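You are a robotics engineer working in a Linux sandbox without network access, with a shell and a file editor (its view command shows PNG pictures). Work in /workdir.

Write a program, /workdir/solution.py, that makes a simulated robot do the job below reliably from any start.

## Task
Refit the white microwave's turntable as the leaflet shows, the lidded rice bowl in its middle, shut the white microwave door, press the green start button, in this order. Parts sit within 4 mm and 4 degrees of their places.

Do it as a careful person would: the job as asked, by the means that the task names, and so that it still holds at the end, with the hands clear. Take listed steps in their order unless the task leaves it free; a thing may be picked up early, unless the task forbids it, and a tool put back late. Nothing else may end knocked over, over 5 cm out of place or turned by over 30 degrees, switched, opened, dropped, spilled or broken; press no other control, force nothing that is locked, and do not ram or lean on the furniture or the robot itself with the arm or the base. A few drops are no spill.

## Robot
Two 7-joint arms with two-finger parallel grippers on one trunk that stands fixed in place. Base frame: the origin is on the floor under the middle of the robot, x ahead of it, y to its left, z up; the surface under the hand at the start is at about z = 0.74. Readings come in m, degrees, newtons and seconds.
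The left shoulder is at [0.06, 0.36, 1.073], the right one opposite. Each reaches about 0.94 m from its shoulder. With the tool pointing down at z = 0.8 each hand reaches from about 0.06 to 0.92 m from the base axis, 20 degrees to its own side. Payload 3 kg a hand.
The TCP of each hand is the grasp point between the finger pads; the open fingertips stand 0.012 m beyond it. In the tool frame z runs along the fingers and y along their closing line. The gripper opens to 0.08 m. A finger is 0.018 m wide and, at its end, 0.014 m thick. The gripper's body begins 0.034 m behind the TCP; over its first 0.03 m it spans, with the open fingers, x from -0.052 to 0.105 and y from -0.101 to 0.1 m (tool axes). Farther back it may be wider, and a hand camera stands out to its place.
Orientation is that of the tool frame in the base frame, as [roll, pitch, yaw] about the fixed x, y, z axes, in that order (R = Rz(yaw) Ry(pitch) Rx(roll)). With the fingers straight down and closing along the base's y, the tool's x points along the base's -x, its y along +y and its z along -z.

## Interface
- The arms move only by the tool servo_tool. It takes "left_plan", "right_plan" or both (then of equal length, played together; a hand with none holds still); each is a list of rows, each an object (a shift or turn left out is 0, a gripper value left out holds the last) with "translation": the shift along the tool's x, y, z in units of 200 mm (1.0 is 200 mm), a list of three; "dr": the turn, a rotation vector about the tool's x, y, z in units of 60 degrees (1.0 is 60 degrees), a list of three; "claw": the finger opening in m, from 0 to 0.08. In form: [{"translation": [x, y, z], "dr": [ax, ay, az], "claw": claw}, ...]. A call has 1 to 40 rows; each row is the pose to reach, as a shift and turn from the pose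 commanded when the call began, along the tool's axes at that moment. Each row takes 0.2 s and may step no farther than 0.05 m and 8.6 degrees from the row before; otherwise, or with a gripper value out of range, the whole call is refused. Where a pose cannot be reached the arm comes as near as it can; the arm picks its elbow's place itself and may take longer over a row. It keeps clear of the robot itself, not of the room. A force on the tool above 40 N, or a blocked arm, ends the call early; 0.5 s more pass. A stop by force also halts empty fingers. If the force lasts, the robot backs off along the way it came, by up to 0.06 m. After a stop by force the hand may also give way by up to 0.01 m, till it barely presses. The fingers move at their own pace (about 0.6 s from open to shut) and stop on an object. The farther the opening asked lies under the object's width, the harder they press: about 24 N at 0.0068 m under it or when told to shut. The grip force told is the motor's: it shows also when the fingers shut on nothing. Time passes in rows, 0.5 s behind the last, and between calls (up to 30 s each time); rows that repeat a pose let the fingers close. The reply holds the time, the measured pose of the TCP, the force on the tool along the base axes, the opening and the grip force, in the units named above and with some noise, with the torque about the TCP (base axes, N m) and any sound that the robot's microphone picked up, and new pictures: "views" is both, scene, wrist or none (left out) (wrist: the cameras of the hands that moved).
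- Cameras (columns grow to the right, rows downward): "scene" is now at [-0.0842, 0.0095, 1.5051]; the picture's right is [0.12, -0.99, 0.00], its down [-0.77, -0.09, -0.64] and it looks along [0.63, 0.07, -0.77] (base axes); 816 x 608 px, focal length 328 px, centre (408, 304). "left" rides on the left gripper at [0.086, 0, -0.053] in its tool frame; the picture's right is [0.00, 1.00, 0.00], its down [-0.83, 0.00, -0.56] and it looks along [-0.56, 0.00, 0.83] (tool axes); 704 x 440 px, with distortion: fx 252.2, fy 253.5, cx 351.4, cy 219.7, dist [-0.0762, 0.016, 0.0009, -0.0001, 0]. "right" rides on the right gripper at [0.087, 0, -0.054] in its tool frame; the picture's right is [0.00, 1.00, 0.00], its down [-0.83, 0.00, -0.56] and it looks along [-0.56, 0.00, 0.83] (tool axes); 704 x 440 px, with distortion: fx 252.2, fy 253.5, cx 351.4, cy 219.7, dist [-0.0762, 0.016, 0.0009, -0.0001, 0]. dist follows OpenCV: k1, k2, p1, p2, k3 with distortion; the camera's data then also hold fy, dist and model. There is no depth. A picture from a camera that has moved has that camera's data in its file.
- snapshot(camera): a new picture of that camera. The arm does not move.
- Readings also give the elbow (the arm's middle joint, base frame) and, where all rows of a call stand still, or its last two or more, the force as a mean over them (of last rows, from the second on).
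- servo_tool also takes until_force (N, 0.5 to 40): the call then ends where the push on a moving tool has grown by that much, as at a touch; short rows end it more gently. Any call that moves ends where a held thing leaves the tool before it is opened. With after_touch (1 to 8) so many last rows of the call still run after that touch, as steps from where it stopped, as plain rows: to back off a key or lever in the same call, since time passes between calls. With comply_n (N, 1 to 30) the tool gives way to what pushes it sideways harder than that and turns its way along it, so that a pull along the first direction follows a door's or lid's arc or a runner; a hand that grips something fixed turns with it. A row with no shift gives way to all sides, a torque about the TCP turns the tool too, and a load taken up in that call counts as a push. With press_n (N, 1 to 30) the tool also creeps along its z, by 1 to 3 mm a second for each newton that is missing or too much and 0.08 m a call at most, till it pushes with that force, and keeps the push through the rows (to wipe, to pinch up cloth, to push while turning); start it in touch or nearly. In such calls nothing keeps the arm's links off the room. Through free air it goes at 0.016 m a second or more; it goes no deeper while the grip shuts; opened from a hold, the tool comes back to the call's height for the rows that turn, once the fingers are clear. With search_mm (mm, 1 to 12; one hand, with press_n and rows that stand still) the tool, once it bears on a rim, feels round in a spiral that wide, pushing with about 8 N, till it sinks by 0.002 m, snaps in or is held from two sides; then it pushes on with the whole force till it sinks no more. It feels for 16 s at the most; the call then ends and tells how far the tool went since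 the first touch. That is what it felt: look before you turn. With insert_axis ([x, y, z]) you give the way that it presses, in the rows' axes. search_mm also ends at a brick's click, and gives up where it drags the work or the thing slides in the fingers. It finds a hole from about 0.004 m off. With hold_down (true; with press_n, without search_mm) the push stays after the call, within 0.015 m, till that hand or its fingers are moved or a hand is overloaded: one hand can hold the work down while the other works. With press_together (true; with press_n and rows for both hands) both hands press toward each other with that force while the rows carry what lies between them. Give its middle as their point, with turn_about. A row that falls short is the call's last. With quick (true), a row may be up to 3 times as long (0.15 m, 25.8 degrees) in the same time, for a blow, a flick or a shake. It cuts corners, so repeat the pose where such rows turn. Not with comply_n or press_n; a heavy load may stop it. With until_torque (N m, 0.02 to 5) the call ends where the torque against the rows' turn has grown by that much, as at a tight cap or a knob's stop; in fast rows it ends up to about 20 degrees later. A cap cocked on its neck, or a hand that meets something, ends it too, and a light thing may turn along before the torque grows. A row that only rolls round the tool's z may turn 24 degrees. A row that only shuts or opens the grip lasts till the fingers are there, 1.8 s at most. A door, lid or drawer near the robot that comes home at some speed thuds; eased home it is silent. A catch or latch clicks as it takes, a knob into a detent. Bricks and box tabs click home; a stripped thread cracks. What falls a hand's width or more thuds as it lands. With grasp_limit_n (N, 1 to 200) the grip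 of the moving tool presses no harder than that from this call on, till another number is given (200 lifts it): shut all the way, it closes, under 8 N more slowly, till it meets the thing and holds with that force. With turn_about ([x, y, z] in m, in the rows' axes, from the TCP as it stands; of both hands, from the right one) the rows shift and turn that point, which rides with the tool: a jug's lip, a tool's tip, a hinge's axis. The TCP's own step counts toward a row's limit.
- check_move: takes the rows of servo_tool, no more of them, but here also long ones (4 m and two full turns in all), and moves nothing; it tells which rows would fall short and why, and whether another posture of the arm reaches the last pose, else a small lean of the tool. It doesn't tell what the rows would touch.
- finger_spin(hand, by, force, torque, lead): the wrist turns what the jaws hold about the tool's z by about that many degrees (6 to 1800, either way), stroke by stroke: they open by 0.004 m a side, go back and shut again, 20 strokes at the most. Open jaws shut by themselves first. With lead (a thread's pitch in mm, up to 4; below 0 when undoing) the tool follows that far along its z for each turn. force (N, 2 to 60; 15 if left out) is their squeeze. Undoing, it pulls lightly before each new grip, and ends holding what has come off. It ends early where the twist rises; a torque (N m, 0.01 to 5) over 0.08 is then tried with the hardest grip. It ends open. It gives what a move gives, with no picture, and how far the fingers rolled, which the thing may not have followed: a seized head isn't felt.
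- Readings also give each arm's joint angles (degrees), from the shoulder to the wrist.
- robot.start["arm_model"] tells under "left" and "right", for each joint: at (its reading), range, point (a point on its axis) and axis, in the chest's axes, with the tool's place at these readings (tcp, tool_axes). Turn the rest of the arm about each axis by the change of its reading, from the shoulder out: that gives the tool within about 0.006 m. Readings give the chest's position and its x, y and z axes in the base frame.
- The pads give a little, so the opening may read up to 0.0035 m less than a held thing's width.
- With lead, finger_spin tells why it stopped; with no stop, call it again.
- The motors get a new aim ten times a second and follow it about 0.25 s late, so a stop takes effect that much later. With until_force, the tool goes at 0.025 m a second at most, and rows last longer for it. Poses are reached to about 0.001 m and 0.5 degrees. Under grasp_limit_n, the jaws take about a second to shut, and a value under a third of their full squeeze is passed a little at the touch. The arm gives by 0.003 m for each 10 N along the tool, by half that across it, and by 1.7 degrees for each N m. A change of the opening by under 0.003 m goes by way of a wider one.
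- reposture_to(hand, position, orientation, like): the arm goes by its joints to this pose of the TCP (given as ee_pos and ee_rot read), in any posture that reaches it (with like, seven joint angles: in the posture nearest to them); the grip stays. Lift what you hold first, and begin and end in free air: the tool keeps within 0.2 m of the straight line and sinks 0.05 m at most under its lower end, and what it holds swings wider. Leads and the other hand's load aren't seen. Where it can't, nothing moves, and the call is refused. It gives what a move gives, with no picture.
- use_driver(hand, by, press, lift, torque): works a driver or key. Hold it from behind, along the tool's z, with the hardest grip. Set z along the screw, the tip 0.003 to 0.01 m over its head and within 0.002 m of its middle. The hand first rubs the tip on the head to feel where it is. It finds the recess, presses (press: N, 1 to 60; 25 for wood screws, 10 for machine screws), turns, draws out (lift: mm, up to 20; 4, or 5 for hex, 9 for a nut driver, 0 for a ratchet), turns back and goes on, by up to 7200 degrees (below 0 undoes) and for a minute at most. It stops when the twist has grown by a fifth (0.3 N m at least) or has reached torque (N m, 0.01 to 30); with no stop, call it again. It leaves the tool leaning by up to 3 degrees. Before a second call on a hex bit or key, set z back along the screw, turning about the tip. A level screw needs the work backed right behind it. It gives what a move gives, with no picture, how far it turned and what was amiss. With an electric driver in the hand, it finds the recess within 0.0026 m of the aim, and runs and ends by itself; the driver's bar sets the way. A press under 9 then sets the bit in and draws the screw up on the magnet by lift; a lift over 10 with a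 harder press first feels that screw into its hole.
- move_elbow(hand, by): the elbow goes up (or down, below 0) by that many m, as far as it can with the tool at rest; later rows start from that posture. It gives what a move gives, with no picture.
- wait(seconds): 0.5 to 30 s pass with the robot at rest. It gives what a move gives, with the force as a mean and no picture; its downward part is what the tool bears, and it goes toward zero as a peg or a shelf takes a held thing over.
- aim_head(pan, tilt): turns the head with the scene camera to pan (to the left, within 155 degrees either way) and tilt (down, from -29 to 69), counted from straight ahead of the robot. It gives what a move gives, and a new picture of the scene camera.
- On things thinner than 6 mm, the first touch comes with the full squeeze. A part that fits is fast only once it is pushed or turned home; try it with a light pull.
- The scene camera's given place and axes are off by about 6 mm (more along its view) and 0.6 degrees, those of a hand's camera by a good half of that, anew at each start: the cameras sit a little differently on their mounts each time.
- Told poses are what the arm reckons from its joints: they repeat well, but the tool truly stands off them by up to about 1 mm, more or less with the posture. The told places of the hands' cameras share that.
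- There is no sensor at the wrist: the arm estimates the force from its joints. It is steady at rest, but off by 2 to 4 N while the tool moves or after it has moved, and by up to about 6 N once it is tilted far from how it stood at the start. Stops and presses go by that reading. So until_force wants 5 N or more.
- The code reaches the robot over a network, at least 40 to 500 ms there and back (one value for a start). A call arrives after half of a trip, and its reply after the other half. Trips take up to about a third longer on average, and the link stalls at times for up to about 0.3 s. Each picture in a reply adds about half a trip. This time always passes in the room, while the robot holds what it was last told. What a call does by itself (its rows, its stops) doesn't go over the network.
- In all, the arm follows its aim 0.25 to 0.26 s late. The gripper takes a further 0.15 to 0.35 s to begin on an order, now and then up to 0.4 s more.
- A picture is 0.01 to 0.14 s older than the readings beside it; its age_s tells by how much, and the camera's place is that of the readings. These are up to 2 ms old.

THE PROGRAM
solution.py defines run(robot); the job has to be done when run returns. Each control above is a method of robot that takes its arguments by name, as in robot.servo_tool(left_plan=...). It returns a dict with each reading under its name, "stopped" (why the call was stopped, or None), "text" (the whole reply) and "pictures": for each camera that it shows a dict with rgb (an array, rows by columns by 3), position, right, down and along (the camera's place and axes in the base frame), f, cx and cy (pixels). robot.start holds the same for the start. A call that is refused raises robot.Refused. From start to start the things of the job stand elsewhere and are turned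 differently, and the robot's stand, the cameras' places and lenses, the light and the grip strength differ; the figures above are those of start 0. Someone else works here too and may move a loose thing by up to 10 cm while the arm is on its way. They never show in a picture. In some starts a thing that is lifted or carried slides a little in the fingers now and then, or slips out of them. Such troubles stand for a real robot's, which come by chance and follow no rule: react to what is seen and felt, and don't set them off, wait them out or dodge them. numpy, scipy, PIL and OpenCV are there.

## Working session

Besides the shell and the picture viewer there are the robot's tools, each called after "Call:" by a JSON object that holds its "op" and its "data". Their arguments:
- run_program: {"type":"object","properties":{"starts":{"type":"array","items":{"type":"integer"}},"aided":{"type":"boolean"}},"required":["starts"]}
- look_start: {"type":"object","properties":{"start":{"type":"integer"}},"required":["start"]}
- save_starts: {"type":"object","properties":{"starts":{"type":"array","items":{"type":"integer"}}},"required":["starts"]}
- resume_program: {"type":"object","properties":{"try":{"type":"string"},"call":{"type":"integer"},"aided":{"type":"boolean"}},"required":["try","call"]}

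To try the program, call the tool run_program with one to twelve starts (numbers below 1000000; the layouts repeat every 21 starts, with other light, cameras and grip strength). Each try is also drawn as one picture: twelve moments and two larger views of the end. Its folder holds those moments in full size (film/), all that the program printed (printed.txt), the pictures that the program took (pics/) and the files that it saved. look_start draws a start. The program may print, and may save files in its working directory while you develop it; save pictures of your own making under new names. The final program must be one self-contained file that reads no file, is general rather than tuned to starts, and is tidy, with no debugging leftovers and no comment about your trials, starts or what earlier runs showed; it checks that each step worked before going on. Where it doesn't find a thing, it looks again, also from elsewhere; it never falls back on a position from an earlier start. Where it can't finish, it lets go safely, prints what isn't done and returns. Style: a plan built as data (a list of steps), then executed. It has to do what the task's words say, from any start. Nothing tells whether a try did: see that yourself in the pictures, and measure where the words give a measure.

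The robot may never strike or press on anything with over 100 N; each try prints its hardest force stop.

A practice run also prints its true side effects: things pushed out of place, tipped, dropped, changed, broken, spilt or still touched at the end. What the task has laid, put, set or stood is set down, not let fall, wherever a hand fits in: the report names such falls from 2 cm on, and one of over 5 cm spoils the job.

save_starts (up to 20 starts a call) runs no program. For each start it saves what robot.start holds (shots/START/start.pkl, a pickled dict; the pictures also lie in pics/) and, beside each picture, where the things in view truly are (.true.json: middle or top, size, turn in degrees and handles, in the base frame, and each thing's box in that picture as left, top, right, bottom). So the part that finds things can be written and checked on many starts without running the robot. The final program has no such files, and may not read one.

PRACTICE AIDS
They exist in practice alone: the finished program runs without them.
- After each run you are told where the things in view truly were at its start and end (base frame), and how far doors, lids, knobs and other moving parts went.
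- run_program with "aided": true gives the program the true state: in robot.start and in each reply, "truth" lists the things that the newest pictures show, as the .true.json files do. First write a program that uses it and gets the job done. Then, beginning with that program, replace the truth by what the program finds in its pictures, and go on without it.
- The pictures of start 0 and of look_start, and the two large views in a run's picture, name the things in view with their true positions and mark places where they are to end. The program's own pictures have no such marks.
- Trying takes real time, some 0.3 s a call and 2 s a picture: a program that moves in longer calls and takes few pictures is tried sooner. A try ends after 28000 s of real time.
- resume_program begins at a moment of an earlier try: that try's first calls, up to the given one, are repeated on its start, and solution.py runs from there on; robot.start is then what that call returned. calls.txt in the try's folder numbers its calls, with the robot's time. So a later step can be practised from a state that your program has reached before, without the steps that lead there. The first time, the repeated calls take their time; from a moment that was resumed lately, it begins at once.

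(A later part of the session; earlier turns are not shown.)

```bash
cd /workdir; ls; ls dev; wc -l dev/[a-h]_*.py; cat dev/mk.sh
```

```text
dev
layouts.txt
pics
runs
shots
solution.py
start0
a_geom.py
b_view.py
c.sh
c_things.py
d_cell.py
e_survey.py
f_transfer.py
fake.py
fdbg.py
fs.py
g.sh
g_parts.py
h_job.py
l.sh
lib.py
mk.sh
mont.py
moves.py
old
p.sh
rep.py
rp.py
s.sh
t1.py
t10.py
t11.py
t12.py
t13.py
t14.py
t15.py
t16.py
t17.py
t18.py
t19.py
t2.py
t20.py
t21.py
t22.py
t23.py
t24.py
t25.py
t26.py
t27.py
t28.py
t29.py
t3.py
t30.py
t31.py
t32.py
t33.py
t34.py
t35.py
t36.py
t37.py
t38.py
t39.py
t4.py
t40.py
t41.py
t42.py
t43.py
t44.py
t45.py
t46.py
t47.py
t5.py
t6.py
t7.py
t8.py
t9.py
v.py
x1.py
x2.py
x3.py
x_main.py
x_nudge.py
x_re.py
z_dev.py
  201 dev/a_geom.py
  187 dev/b_view.py
  132 dev/c_things.py
  310 dev/d_cell.py
  154 dev/e_survey.py
  185 dev/f_transfer.py
  461 dev/g_parts.py
  164 dev/h_job.py
 1794 total
#!/bin/bash
# mk.sh experiment.py [state.pkl]
cd /workdir/dev; cat [a-h]_*.py z_dev.py $1 > ../solution.py
if [ -n "$2" ]; then echo "STATE='$(base64 -w0 ../runs/$2)'" >> ../solution.py; else echo "STATE=None" >> ../solution.py; fi
cd /tmp; python3 -c "exec(open(\"/workdir/solution.py\").read())"
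```

```bash
cd /workdir/dev; cat a_geom.py b_view.py c_things.py
```

```text
from collections.abc import Callable
from contextlib import suppress
from dataclasses import dataclass, replace
from itertools import product

import cv2
import numpy as np
from scipy.spatial.distance import cdist
from scipy.spatial.transform import Rotation

UP = np.array([0.0, 0.0, 1.0])


# ---------------------------------------------------------------- poses

def turn(axis, degrees):
    """Rotation matrix about an axis."""
    axis = np.asarray(axis, float)
    return Rotation.from_rotvec(axis / np.linalg.norm(axis) * np.radians(degrees)).as_matrix()


def heading(degrees):
    """Level unit vector."""
    a = np.radians(degrees)
    return np.stack([np.cos(a), np.sin(a), 0 * a], -1)


def bearing(vector):
    return np.degrees(np.arctan2(vector[1], vector[0]))


def wrap(degrees, period=360.0):
    return (degrees + period / 2) % period - period / 2


class Pose:
    """A rigid placement: position p and axes R (columns)."""

    def __init__(self, p, R=np.eye(3)):
        self.p, self.R = np.array(p, float), np.array(R, float)

    @staticmethod
    def from_axes(p, axes):
        return Pose(p, Rotation.from_matrix(np.transpose(axes)).as_matrix())

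    def __mul__(self, other):
        return Pose(self.p + self.R @ other.p, self.R @ other.R)

    def __add__(self, shift):
        return Pose(self.p + shift, self.R)

    def inverse(self):
        return Pose(-self.R.T @ self.p, self.R.T)

    def apply(self, points):
        return np.asarray(points, float) @ self.R.T + self.p

    def turned(self, axis, degrees, about):
        R = turn(axis, degrees)
        return Pose(about + R @ (self.p - about), R @ self.R)

    def rotvec_to(self, other):
        return Rotation.from_matrix(self.R.T @ other.R).as_rotvec()

    def steps_to(self, other, stride, degrees):
        """Evenly spaced poses on the straight way to another pose, that one included."""
        w = self.rotvec_to(other)
        n = int(np.ceil(max(np.linalg.norm(other.p - self.p) / stride,
                            np.degrees(np.linalg.norm(w)) / degrees, 1)))
        return [Pose(self.p + (other.p - self.p) * k / n,
                     self.R @ Rotation.from_rotvec(w * k / n).as_matrix()) for k in range(1, n + 1)]

    @property
    def yaw(self):
        return np.degrees(np.arctan2(self.R[1, 0] - self.R[0, 1], self.R[0, 0] + self.R[1, 1]))

    @property
    def heading(self):
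        return bearing(self.R[:, 2])

    @property
    def dip(self):
        return self.tilt - 90

    @property
    def tilt(self):
        return np.degrees(np.arccos(np.clip(self.R[2, 2], -1, 1)))


def level(p, yaw=0.0):
    return Pose(p, turn(UP, yaw))


def tool(p, yaw, dip, roll=0.0):
    """Tool pose that points along a heading, dip degrees under level; at roll 0 the camera is on top."""
    ahead, d = heading(yaw), np.radians(dip)
    z = ahead * np.cos(d) - UP * np.sin(d)
    x = ahead * np.sin(d) + UP * np.cos(d)
    return Pose(p, np.c_[x, np.cross(z, x), z] @ turn(UP, roll))


# ---------------------------------------------------------------- the arm's shape and reach

def ball_grid(xs, ys, zs, radius):
    return [(x, y, z, radius) for x, y, z in product(xs, ys, zs)]


HAND_BALLS = np.array(
    ball_grid((-.01, .01), np.linspace(-.09, .09, 7), (-.048,), .012)           # palm
    + ball_grid((0,), np.linspace(-.079, .079, 7), (-.066, -.092), .025)        # body
    + ball_grid((0,), (-.07, .07), (-.12,), .024)                               # plug and guiding grip
    + ball_grid((0,), (0,), (-.125, -.15, -.175), .046)                         # wrist
    + ball_grid((0,), (0,), (-.2, -.225, -.245), .049)
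    + ball_grid((-.047,), (-.008, .008), (-.05,), .007)                         # block on the back
    + ball_grid((-.04,), (0,), (-.066, -.088), .017)
    + ball_grid((-.036,), (-.028, .028), (-.054, -.08), .011)
    + ball_grid((-.028,), (-.05, .05), (-.052, -.08), .011)
    + ball_grid((.103,), (-.008, .008), (-.067,), .008)                         # camera and bracket
    + ball_grid((.093,), (-.008, .008), (-.053,), .008)
    + [(.092, 0, -.066, .018), (.06, 0, -.08, .013), (0, 0, -.08, .034)])


def finger_balls(opening):
    sides = np.array([-1, 1])
    return np.array(ball_grid((0,), sides * (opening / 2 + .006), (.003,), .009)
                    + ball_grid((0,), sides * (opening / 2 + .015), (-.022,), .012))


def placed(balls, pose):
    return np.c_[pose.apply(balls[:, :3]), balls[:, 3]]


def carried(balls, p, R):
    """Balls (x, y, z, radius) of a body, at many of its placements."""
    centres = p[:, None] + balls[:, :3] @ R.transpose(0, 2, 1)
    return np.concatenate([centres, np.broadcast_to(balls[:, 3:], (len(p), len(balls), 1))], 2)


class Chain:
    """Kinematics of one arm, for many postures at once (joint angles in degrees)."""

    def __init__(self, model, chest, inward):
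        self.zero = np.array(model["at"])
        self.low, self.high = np.array(model["range"]).T
        self.points = chest.apply(model["point"])
        axes = np.array(model["axis"]) @ chest.R.T
        self.axes = axes / np.linalg.norm(axes, axis=1)[:, None]
        self.skews = [np.cross(np.eye(3), a) for a in self.axes]
        self.tcp = chest * Pose.from_axes(model["tcp"], model["tool_axes"])
        self.inward = inward

    def frames(self, Q):
        """Tool positions, tool axes, joint points and joint axes."""
        angles = np.radians(Q - self.zero)[:, :, None, None]
        R, t = np.tile(np.eye(3), (len(Q), 1, 1)), np.zeros((len(Q), 3))
        points, axes = [], []
        for i, K in enumerate(self.skews):
            points.append(R @ self.points[i] + t)
            axes.append(R @ self.axes[i])
            R = R @ (np.eye(3) + np.sin(angles[:, i]) * K + (1 - np.cos(angles[:, i])) * (K @ K))
            t = points[-1] - R @ self.points[i]
        return R @ self.tcp.p + t, R @ self.tcp.R, np.stack(points, 1), np.stack(axes, 1)

    def pose(self, q):
        p, R, _, _ = self.frames(np.array([q], float))
        return Pose(p[0], R[0])

    def approach(self, Q, goal, rounds):
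        """Least-motion steps toward a pose, as the arm itself takes them; gives postures and misses."""
        for _ in range(rounds):
            p, R, points, axes = self.frames(Q)
            error = np.c_[goal.p - p, Rotation.from_matrix(goal.R @ R.transpose(0, 2, 1)).as_rotvec()]
            Jt = np.concatenate([np.cross(axes, p[:, None] - points), axes], 2)
            step = (Jt @ np.linalg.solve(Jt.transpose(0, 2, 1) @ Jt + 1e-5 * np.eye(6), error[..., None]))[..., 0]
            Q = Q + np.degrees(step / np.maximum(1, np.abs(step).max(1) / 0.4)[:, None])
        return Q, np.linalg.norm(error, axis=1)

    def slack(self, Q):
        """Degrees left to the nearest joint limit."""
        return np.minimum(Q - self.low, self.high - Q).min(-1)

    def postures(self, goal, count=120):
        """A spread of elbow-up postures that reach a pose."""
        seeds = np.random.default_rng(0).uniform([-60, -20, -100, 50, -160, -25, -200],
                                                 [120, 90, 100, 150, 160, 70, 110], (count, 7))
        Q, miss = self.approach(seeds, goal, 25)
        Q[:, 6] = wrap(Q[:, 6] + 45) - 45
        Q = Q[(miss < 1e-3) & (self.slack(Q) > 1.5) & (np.abs(Q[:, 2]) < 125)]
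        return Q[np.unique(np.round(Q / 10), axis=0, return_index=True)[1]]

    def links(self, Q):
        """Balls that cover the arm from the upper arm to the wrist."""
        _, _, points, axes = self.frames(Q)
        elbow, wrist, fore = points[:, 3], points[:, 5], axes[:, 4] * self.inward
        across, side = axes[:, 3], axes[:, 5] * self.inward
        balls = [(elbow + across * s, .065) for s in (-.05, .05)]
        balls += [((points[:, 1] + 3 * points[:, 2]) / 4, .07)]
        balls += [(wrist - fore * back + side * out, radius) for back, out, radius in (
            (.33, 0, .06), (.27, 0, .06), (.22, 0, .06), (.18, .04, .055), (.13, .075, .038),
            (.09, .085, .036), (.05, .085, .04), (0, .08, .05), (0, .04, .052), (0, -.01, .054))]
        return np.stack([np.c_[centres, np.full(len(Q), radius)] for centres, radius in balls], 1)


# ---------------------------------------------------------------- matching outlines to pictures

def line(*corners, step=0.004):
    """An outline is an array of short segments; this one runs through the corners."""
    points = [np.array(corners[0], float)]
    for corner in corners[1:]:
        count = int(np.ceil(np.linalg.norm(corner - points[-1]) / step))
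        points += list(np.linspace(points[-1], corner, count + 1)[1:])
    return np.stack([points[:-1], points[1:]], 1)


def circle(radius, z, count=48, centre=(0, 0)):
    points = radius * heading(np.linspace(0, 360, count + 1)) + (*centre, z)
    return np.stack([points[:-1], points[1:]], 1)


def threefold(outline):
    return np.concatenate([outline @ turn(UP, a).T for a in (0, 120, 240)])


def flattened(points, eye):
    """How points appear to an eye that looks at the origin."""
    rays = (points - eye) @ Rotation.align_vectors([-eye], [UP])[0].as_matrix()
    return np.float32(rays[:, :2] / rays[:, 2:])


def silhouette(profile, eye, count=120):
    """The outline of a convex turned body with these (radius, height) corners, seen from a point."""
    points = np.concatenate([circle(radius, z, 120)[:, 0] for radius, z in profile])
    flat = flattened(points, eye)
    hull = cv2.convexHull(flat, clockwise=True, returnPoints=False).ravel()
    hull = np.append(hull, hull[0])
    run = np.append(0, np.cumsum(np.linalg.norm(np.diff(flat[hull], axis=0), axis=1)))
    even = np.stack([np.interp(np.linspace(0, run[-1], count + 1), run, axis) for axis in points[hull].T], 1)
    return np.stack([even[:-1], even[1:]], 1)


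def merged(silhouettes, eye):
    """The outline round several bodies."""
    borders = [flattened(outline[:, 0], eye) for outline in silhouettes]
    return np.array([segment for outline, own in zip(silhouettes, borders)
                     for segment, point in zip(outline, flattened(outline.mean(1), eye))
                     if all(border is own or cv2.pointPolygonTest(border, point, True) < -.003 for border in borders)])


def nudged(pose, offsets):
    """Positions and axes of a pose after each offset: a shift, and a turn vector in degrees."""
    return pose.p + offsets[:, :3], Rotation.from_rotvec(offsets[:, 3:], degrees=True).as_matrix() @ pose.R


HUES = {"blue": (-1, 0, 1), "yellow": (.5, .5, -1), "green": (-1, 1, 0)}


class View:
    """A picture with its camera's pose (x right, y down, z ahead)."""

    def __init__(self, picture, camera, screens):
        self.rgb = np.asarray(picture["rgb"], np.float32)
        self.camera, self.screens = camera, screens
        self.focal = np.float32([picture["f"], picture.get("fy", picture["f"])])
        self.centre = np.float32([picture["cx"], picture["cy"]])
        self.distortion = [float(k) for k in picture.get("dist", [0] * 5)]
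        self.fields = {}

    def project(self, points):
        local = np.float32((points - self.camera.p) @ self.camera.R)
        depth = np.maximum(local[..., 2], 1e-3)
        x, y = local[..., 0] / depth, local[..., 1] / depth
        k1, k2, p1, p2, k3 = self.distortion
        r2 = np.minimum(x * x + y * y, 9)
        gain = 1 + r2 * (k1 + r2 * (k2 + r2 * k3)) + 2 * p1 * y + 2 * p2 * x
        return np.stack([x * gain + p2 * r2, y * gain + p1 * r2], -1) * self.focal + self.centre

    def visible(self, outline, pose):
        """Those segments of an outline that are in the picture and hidden by neither fingers nor furniture."""
        points = pose.apply(outline.mean(1))
        pixels = self.project(points)
        rays = points[:, None] + (self.camera.p - points)[:, None] * np.linspace(.04, .8, 30)[:, None]
        shown = (self.screens.gap(np.pad(rays, ((0, 0), (0, 0), (0, 1)))) > 0) & (
            (pixels > 4) & (pixels < np.array(self.rgb.shape[1::-1]) - 8)).all(1)
        return outline[shown] if shown.mean() > .2 else outline

    def channel(self, tint):
        """The picture as brightness, or as how strongly each pixel leans to a colour."""
        if tint in HUES:
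            return np.clip(self.rgb @ np.float32(HUES[tint]) / (self.rgb.max(2) + 15), 0, .6)
        return np.sqrt(self.rgb + 8)

    def edges(self, tint, blur):
        """Per pixel: the edge's strength (0 to 1) as a vector at twice its angle, and the gradient."""
        if (tint, blur) not in self.fields:
            gx, gy = gradients(self.channel(tint), blur)
            doubled = np.dstack([(gy * gy - gx * gx).sum(2), (-2 * gx * gy).sum(2)])
            size = np.sqrt(np.linalg.norm(doubled, axis=2, keepdims=True)) + 1e-6
            doubled /= size * (size + (.03 / blur if tint in HUES else 2 * np.median(size)))
            if tint == "glass":
                gx, gy = gradients(self.rgb @ np.float32((-.7, 1, -.3)) / (self.rgb.max(2) + 15), 2.5)
            self.fields[tint, blur] = np.dstack([doubled, gx.sum(2), gy.sum(2)])
        return self.fields[tint, blur]

    def trace(self, segments):
        """Middles and unit directions of segments in the picture."""
        ends = self.project(segments)
        along = ends[..., 1, :] - ends[..., 0, :]
        return ends.mean(-2), along / (np.linalg.norm(along, axis=-1, keepdims=True) + 1e-9)

    def support(self, pixels, along, tint, blur):
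        """How well the picture's edges run in these directions, from -1 to 1; a tint must be on their left."""
        field = sample(self.edges(tint, blur), pixels)
        u, v = along[..., 0], along[..., 1]
        match = field[..., 0] * (u * u - v * v) + field[..., 1] * 2 * u * v
        return match * np.where(field[..., 2] * v > field[..., 3] * u, 1, .35) if tint else match

    def scores(self, outline, pose, offsets, tint=None, blur=1.0):
        """Mean support of an outline at each offset from a pose."""
        means = []
        for first in range(0, len(offsets), 2000):
            p, R = nudged(pose, offsets[first:first + 2000])
            points = p[:, None] + outline.reshape(-1, 3) @ R.transpose(0, 2, 1)
            means.append(self.support(*self.trace(points.reshape(len(p), -1, 2, 3)), tint, blur).mean(1))
        return np.concatenate(means)

    def pulls(self, outline, pose, spread, reach, tint):
        """Per segment: pixels to the edge nearby, that edge's strength, and pixels moved by each spread."""
        pixels, along = self.trace(pose.apply(outline))
        normal = along[:, ::-1] * (1, -1)
        steps = np.linspace(-reach, reach, 41)
        probes = pixels[:, None] + steps[:, None] * normal[:, None]
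        strength = np.maximum(self.support(probes, along[:, None], tint, 1.0), 1e-3)
        strength = strength / (1 - .9 * strength)
        peak = steps[np.argmax(strength / (1 + (steps / reach) ** 2), 1)]
        weights = strength ** 3 * (np.abs(steps - peak[:, None]) < 1.2)
        p, R = nudged(pose, np.diag(spread) / 10)
        moved = np.array([self.trace(Pose(*nudge).apply(outline))[0] for nudge in zip(p, R)])
        return (weights @ steps / weights.sum(1), np.minimum(strength.max(1), 1),
                ((moved - pixels) * normal).sum(2).T * 10)


def gradients(image, blur):
    smooth = cv2.GaussianBlur(image, (0, 0), blur)
    return [np.atleast_3d(cv2.Scharr(smooth, -1, i, 1 - i)) / 32 for i in (1, 0)]


def sample(image, pixels):
    return cv2.remap(image, np.float32(pixels), None, cv2.INTER_LINEAR)


def settle(view, outline, pose, spread, tint=None, reaches=(5, 4, 3, 2.5, 2, 2)):
    """Draws an outline onto the edges near it, as far as the spread (m, degrees) makes likely."""
    spread, x, fitted = np.array(spread, float), np.zeros(6), pose
    for reach in reaches:
        gaps, strength, J = view.pulls(outline, fitted, spread, reach, tint)
        step = np.zeros(6)
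        for _ in range(4):
            weights = strength ** 2 / (1 + ((gaps - J @ step) / (reach / 4)) ** 2)
            step = np.linalg.solve(J.T * weights @ J + np.eye(6), J.T * weights @ gaps - x)
        x = x + step
        p, R = nudged(pose, np.array([x * spread]))
        fitted = Pose(p[0], R[0])
    return fitted, view.scores(outline, fitted, np.zeros((1, 6)), tint)[0]


def matches(view, outline, pose, offsets, spread, tint=None, blur=1.5, tries=4):
    """Settles an outline from the most promising offsets; yields poses with their scores."""
    scores = view.scores(outline, pose, offsets, tint, blur)
    for _ in range(tries):
        best = offsets[[np.argmax(scores)]]
        p, R = nudged(pose, best)
        yield settle(view, outline, Pose(p[0], R[0]), spread, tint, (3, 2.5, 2, 2, 2))
        scores[(np.abs(offsets - best) <= spread).all(1)] = -1


def best_of(fits):
    return max(fits, key=lambda fit: fit[1])


def search(*arguments, **options):
    return best_of(matches(*arguments, **options))


def grid(**spans):
    """Offsets on a grid; each of x, y, z, roll, pitch, yaw may be given as (half range, step)."""
    axes = [spans.get(name, (0, 1)) for name in ("x", "y", "z", "roll", "pitch", "yaw")]
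    values = [np.arange(-round(half / step), round(half / step) + 1) * step for half, step in axes]
    return np.stack(np.meshgrid(*values), -1).reshape(-1, 6).astype(float)


# ---------------------------------------------------------------- the things of the job
# The room's frame has its origin on the ground under the drive shaft, with x into the cavity.
# A part's frame has its origin in the middle of its underside, with x along a lobe or a wheel.

COUNTER, FLOOR, CEILING = .74, .782, 1.0
FRONT, PANEL = -.131, -.163
START_BUTTON = np.array([-.169, -.245, .812])
HINGE = np.array([-.161, .168, .89])

FURNITURE = np.array([
    [(FRONT, -.28, .76), (.16, .168, FLOOR)],       # cavity floor
    [(FRONT, -.28, CEILING), (.16, .168, 1.02)],    # roof
    [(FRONT, .151, .76), (.16, .168, 1.02)],        # left wall
    [(FRONT, -.28, .76), (.16, -.151, 1.02)],       # right wall
    [(.135, -.28, .76), (.16, .168, 1.02)],         # back wall
    [(PANEL, -.28, .76), (0, -.169, 1.02)],         # panel
    [(-.17, -.263, .8), (0, -.185, .824)],          # buttons
    [(-.183, -.247, .866), (0, -.199, .914)],       # dial
    [(-.11, -.3, 1.02), (.15, .17, 1.29)],          # leaflet
    [(-.42, -.8, 0), (.5, -.602, 3)],               # side wall of the room
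    [(-.4, .23, 0), (.5, 2, .93)],                  # sink unit
    [(-.385, -.33, 0), (.5, .23, COUNTER)],
    [(-.275, -.6, 0), (.5, 0, COUNTER)]])
OPEN_DOOR = np.array([[(-.498, .136, .76), (-.161, .168, 1.02)], [(-.48, .136, .79), (-.452, .213, .99)]])
SHUT_DOOR = np.array([[(-.163, -.169, .76), (FRONT, .168, 1.02)], [(-.208, -.151, .79), (FRONT, -.123, .99)]])


def inside(place):
    return place.p[0] > FRONT and abs(place.p[1]) < .15 and place.p[2] > .77


def upright(x, ys, zs, step=.01):
    """Outline of a rectangle that faces the robot."""
    return line(*[(x, ys[i], zs[k]) for i, k in ((0, 0), (0, 1), (1, 1), (1, 0), (0, 0))], step=step)


PANEL_OUTLINE = upright(PANEL, (-.1795, -.268), (.7735, 1.005))
MOUTH_OUTLINE = upright(FRONT, (-.151, .147), (.785, CEILING), .015)
MICROWAVE_OUTLINE = np.concatenate([PANEL_OUTLINE, MOUTH_OUTLINE])
BUTTON_OUTLINE = upright(START_BUTTON[0], (-.229, -.261), (.824, .802), .002)
SHAFT_TOP = np.array([0, 0, .788])


def pad_outline(opening):
    """The edges of both finger pads that the hand's camera sees, in the tool frame."""
    edges = [((8.7, 9.2, -5), (8.7, 9.2, 8)), ((8, 7.95, -6.3), (-7, 7.95, -6.3)),
             ((8.7, 2, 9), (8.7, 8.5, 9)), ((-8.7, 2, -6), (-8.7, 7.5, -6))]
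    pad = np.concatenate([line(*ends, step=1) for ends in edges]) / 1000 + (0, opening / 2, 0)
    return np.concatenate([pad, pad * (1, -1, 1)])


def hoop(radius, z, thickness, count):
    return [(*(radius * heading(a) + UP * z), thickness) for a in np.linspace(0, 360, count, endpoint=False)]


@dataclass(eq=False)
class Part:
    name: str
    radius: float
    rest: float                 # height of its underside where it waits
    seat: float                 # and where it belongs
    balls: np.ndarray
    body: Callable              # the outline that it is found by, from an eye point in its frame
    marks: Callable = None      # the outline that tells its yaw; it repeats every third of a turn
    tint: str = None
    fades: Callable = None      # whether the tint is lost in a close view, or before the white microwave
    least_score: float = .3
    least_tilt: float = 3.5     # that a picture can tell from lying level

    def tint_at(self, pose, close=False):
        return None if self.fades and self.fades(close, pose.p[2] > .77) else self.tint

    def outline(self, view, pose):
        eye = pose.inverse().apply(view.camera.p)
        marks = [self.marks(eye)] if self.marks not in (None, self.body) and eye[2] > .05 else []
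        return view.visible(np.concatenate([self.body(eye), *marks]), pose)


def lobes(eye):
    corners = [(x, y, 11.7) for x, y in ((7, -4.3), (17, -4.3), (19.4, 0), (17, 4.3), (7, 4.3))]
    return threefold(line(*corners, step=2.5) / 1000)


def band(eye):
    return np.concatenate([circle(.0865, .0095), circle(.0808, .0095)[:, ::-1]])


def wheels(eye):
    """As much of them as the band does not hide."""
    outlines = []
    for yaw in (0, 120, 240):
        axle = tool(heading(yaw) * .0885 + UP * .007, yaw, 0)
        outline = silhouette(((.005, 0), (.0065, .0015), (.0065, .006), (.005, .0075)), axle.inverse().apply(eye), 16)
        outlines.append(axle.apply(outline[outline.mean(1)[:, 2] > .0003]))
    points = np.concatenate(outlines).mean(1)
    at_band_top = points + (eye - points) * np.maximum(.0095 - points[:, 2:], 0) / eye[2]
    return np.concatenate(outlines)[np.linalg.norm(at_band_top[:, :2], axis=1) > .0865]


def hub(eye):
    return np.concatenate([circle(.022, -.001, 24), threefold(circle(.005, -.002, 10, (-.0155, 0)))])


def dome(eye):
    skirt = silhouette(((.053, 0), (.0543, .002), (.0543, .009)), eye, 70)
    brim = silhouette(((.064, .007), (.064, .01), (.04, .013), (.012, .0155)), eye, 90)
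    knob = silhouette(((.0107, .014), (.0107, .036)), eye, 50)
    return merged([skirt, brim, knob], eye)


def flanks(eye):
    """The sides of the bowl and of the rice in it."""
    profiles = ((30.5, 4), (45.7, 21.7), (47.8, 28)), ((34.7, 4), (49.6, 21.5), (56.7, 40), (60.2, 55))
    outline = np.concatenate([silhouette(np.array(profile) / 1000, eye) for profile in profiles])
    return outline[np.ptp(outline[..., 2], axis=1) > .0005]


COUPLER = Part("drive coupler", .02, COUNTER, .783, np.array(hoop(.014, .008, .005, 3)),
               lobes, lobes, "bright", lambda close, raised: raised, least_score=.5)
RING = Part("roller ring", .097, COUNTER, .7826, np.array(hoop(.0835, .0075, .004, 60) + hoop(.092, .009, .0055, 3)),
            band, wheels, "bright", lambda close, raised: close and raised, least_score=.33)
PLATE = Part("glass turntable", .1225, .78, .796, np.array(hoop(.117, .011, .006, 48) + hoop(.09, .007, .004, 16)),
             lambda eye: silhouette(((.104, 0), (.1225, .0118), (.1205, .015)), eye), hub, "glass", least_score=.37)
BOWL = Part("rice bowl", .0605, COUNTER, .8006, np.array(hoop(.052, .046, .01, 24) + hoop(.03, .023, .02, 8)),
            lambda eye: circle(.048, .0265), tint="yellow")
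LID = Part("lid", .064, COUNTER, .849,
           np.array(hoop(.06, .007, .004, 36) + hoop(.035, .009, .005, 12) + [(0, 0, .026, .011)]),
           dome, tint="blue", fades=lambda close, raised: close, least_tilt=2)
BOWL_FROM_THE_SIDE = replace(BOWL, body=flanks, tint=None)
PARTS = (COUPLER, RING, PLATE, BOWL, LID)
```

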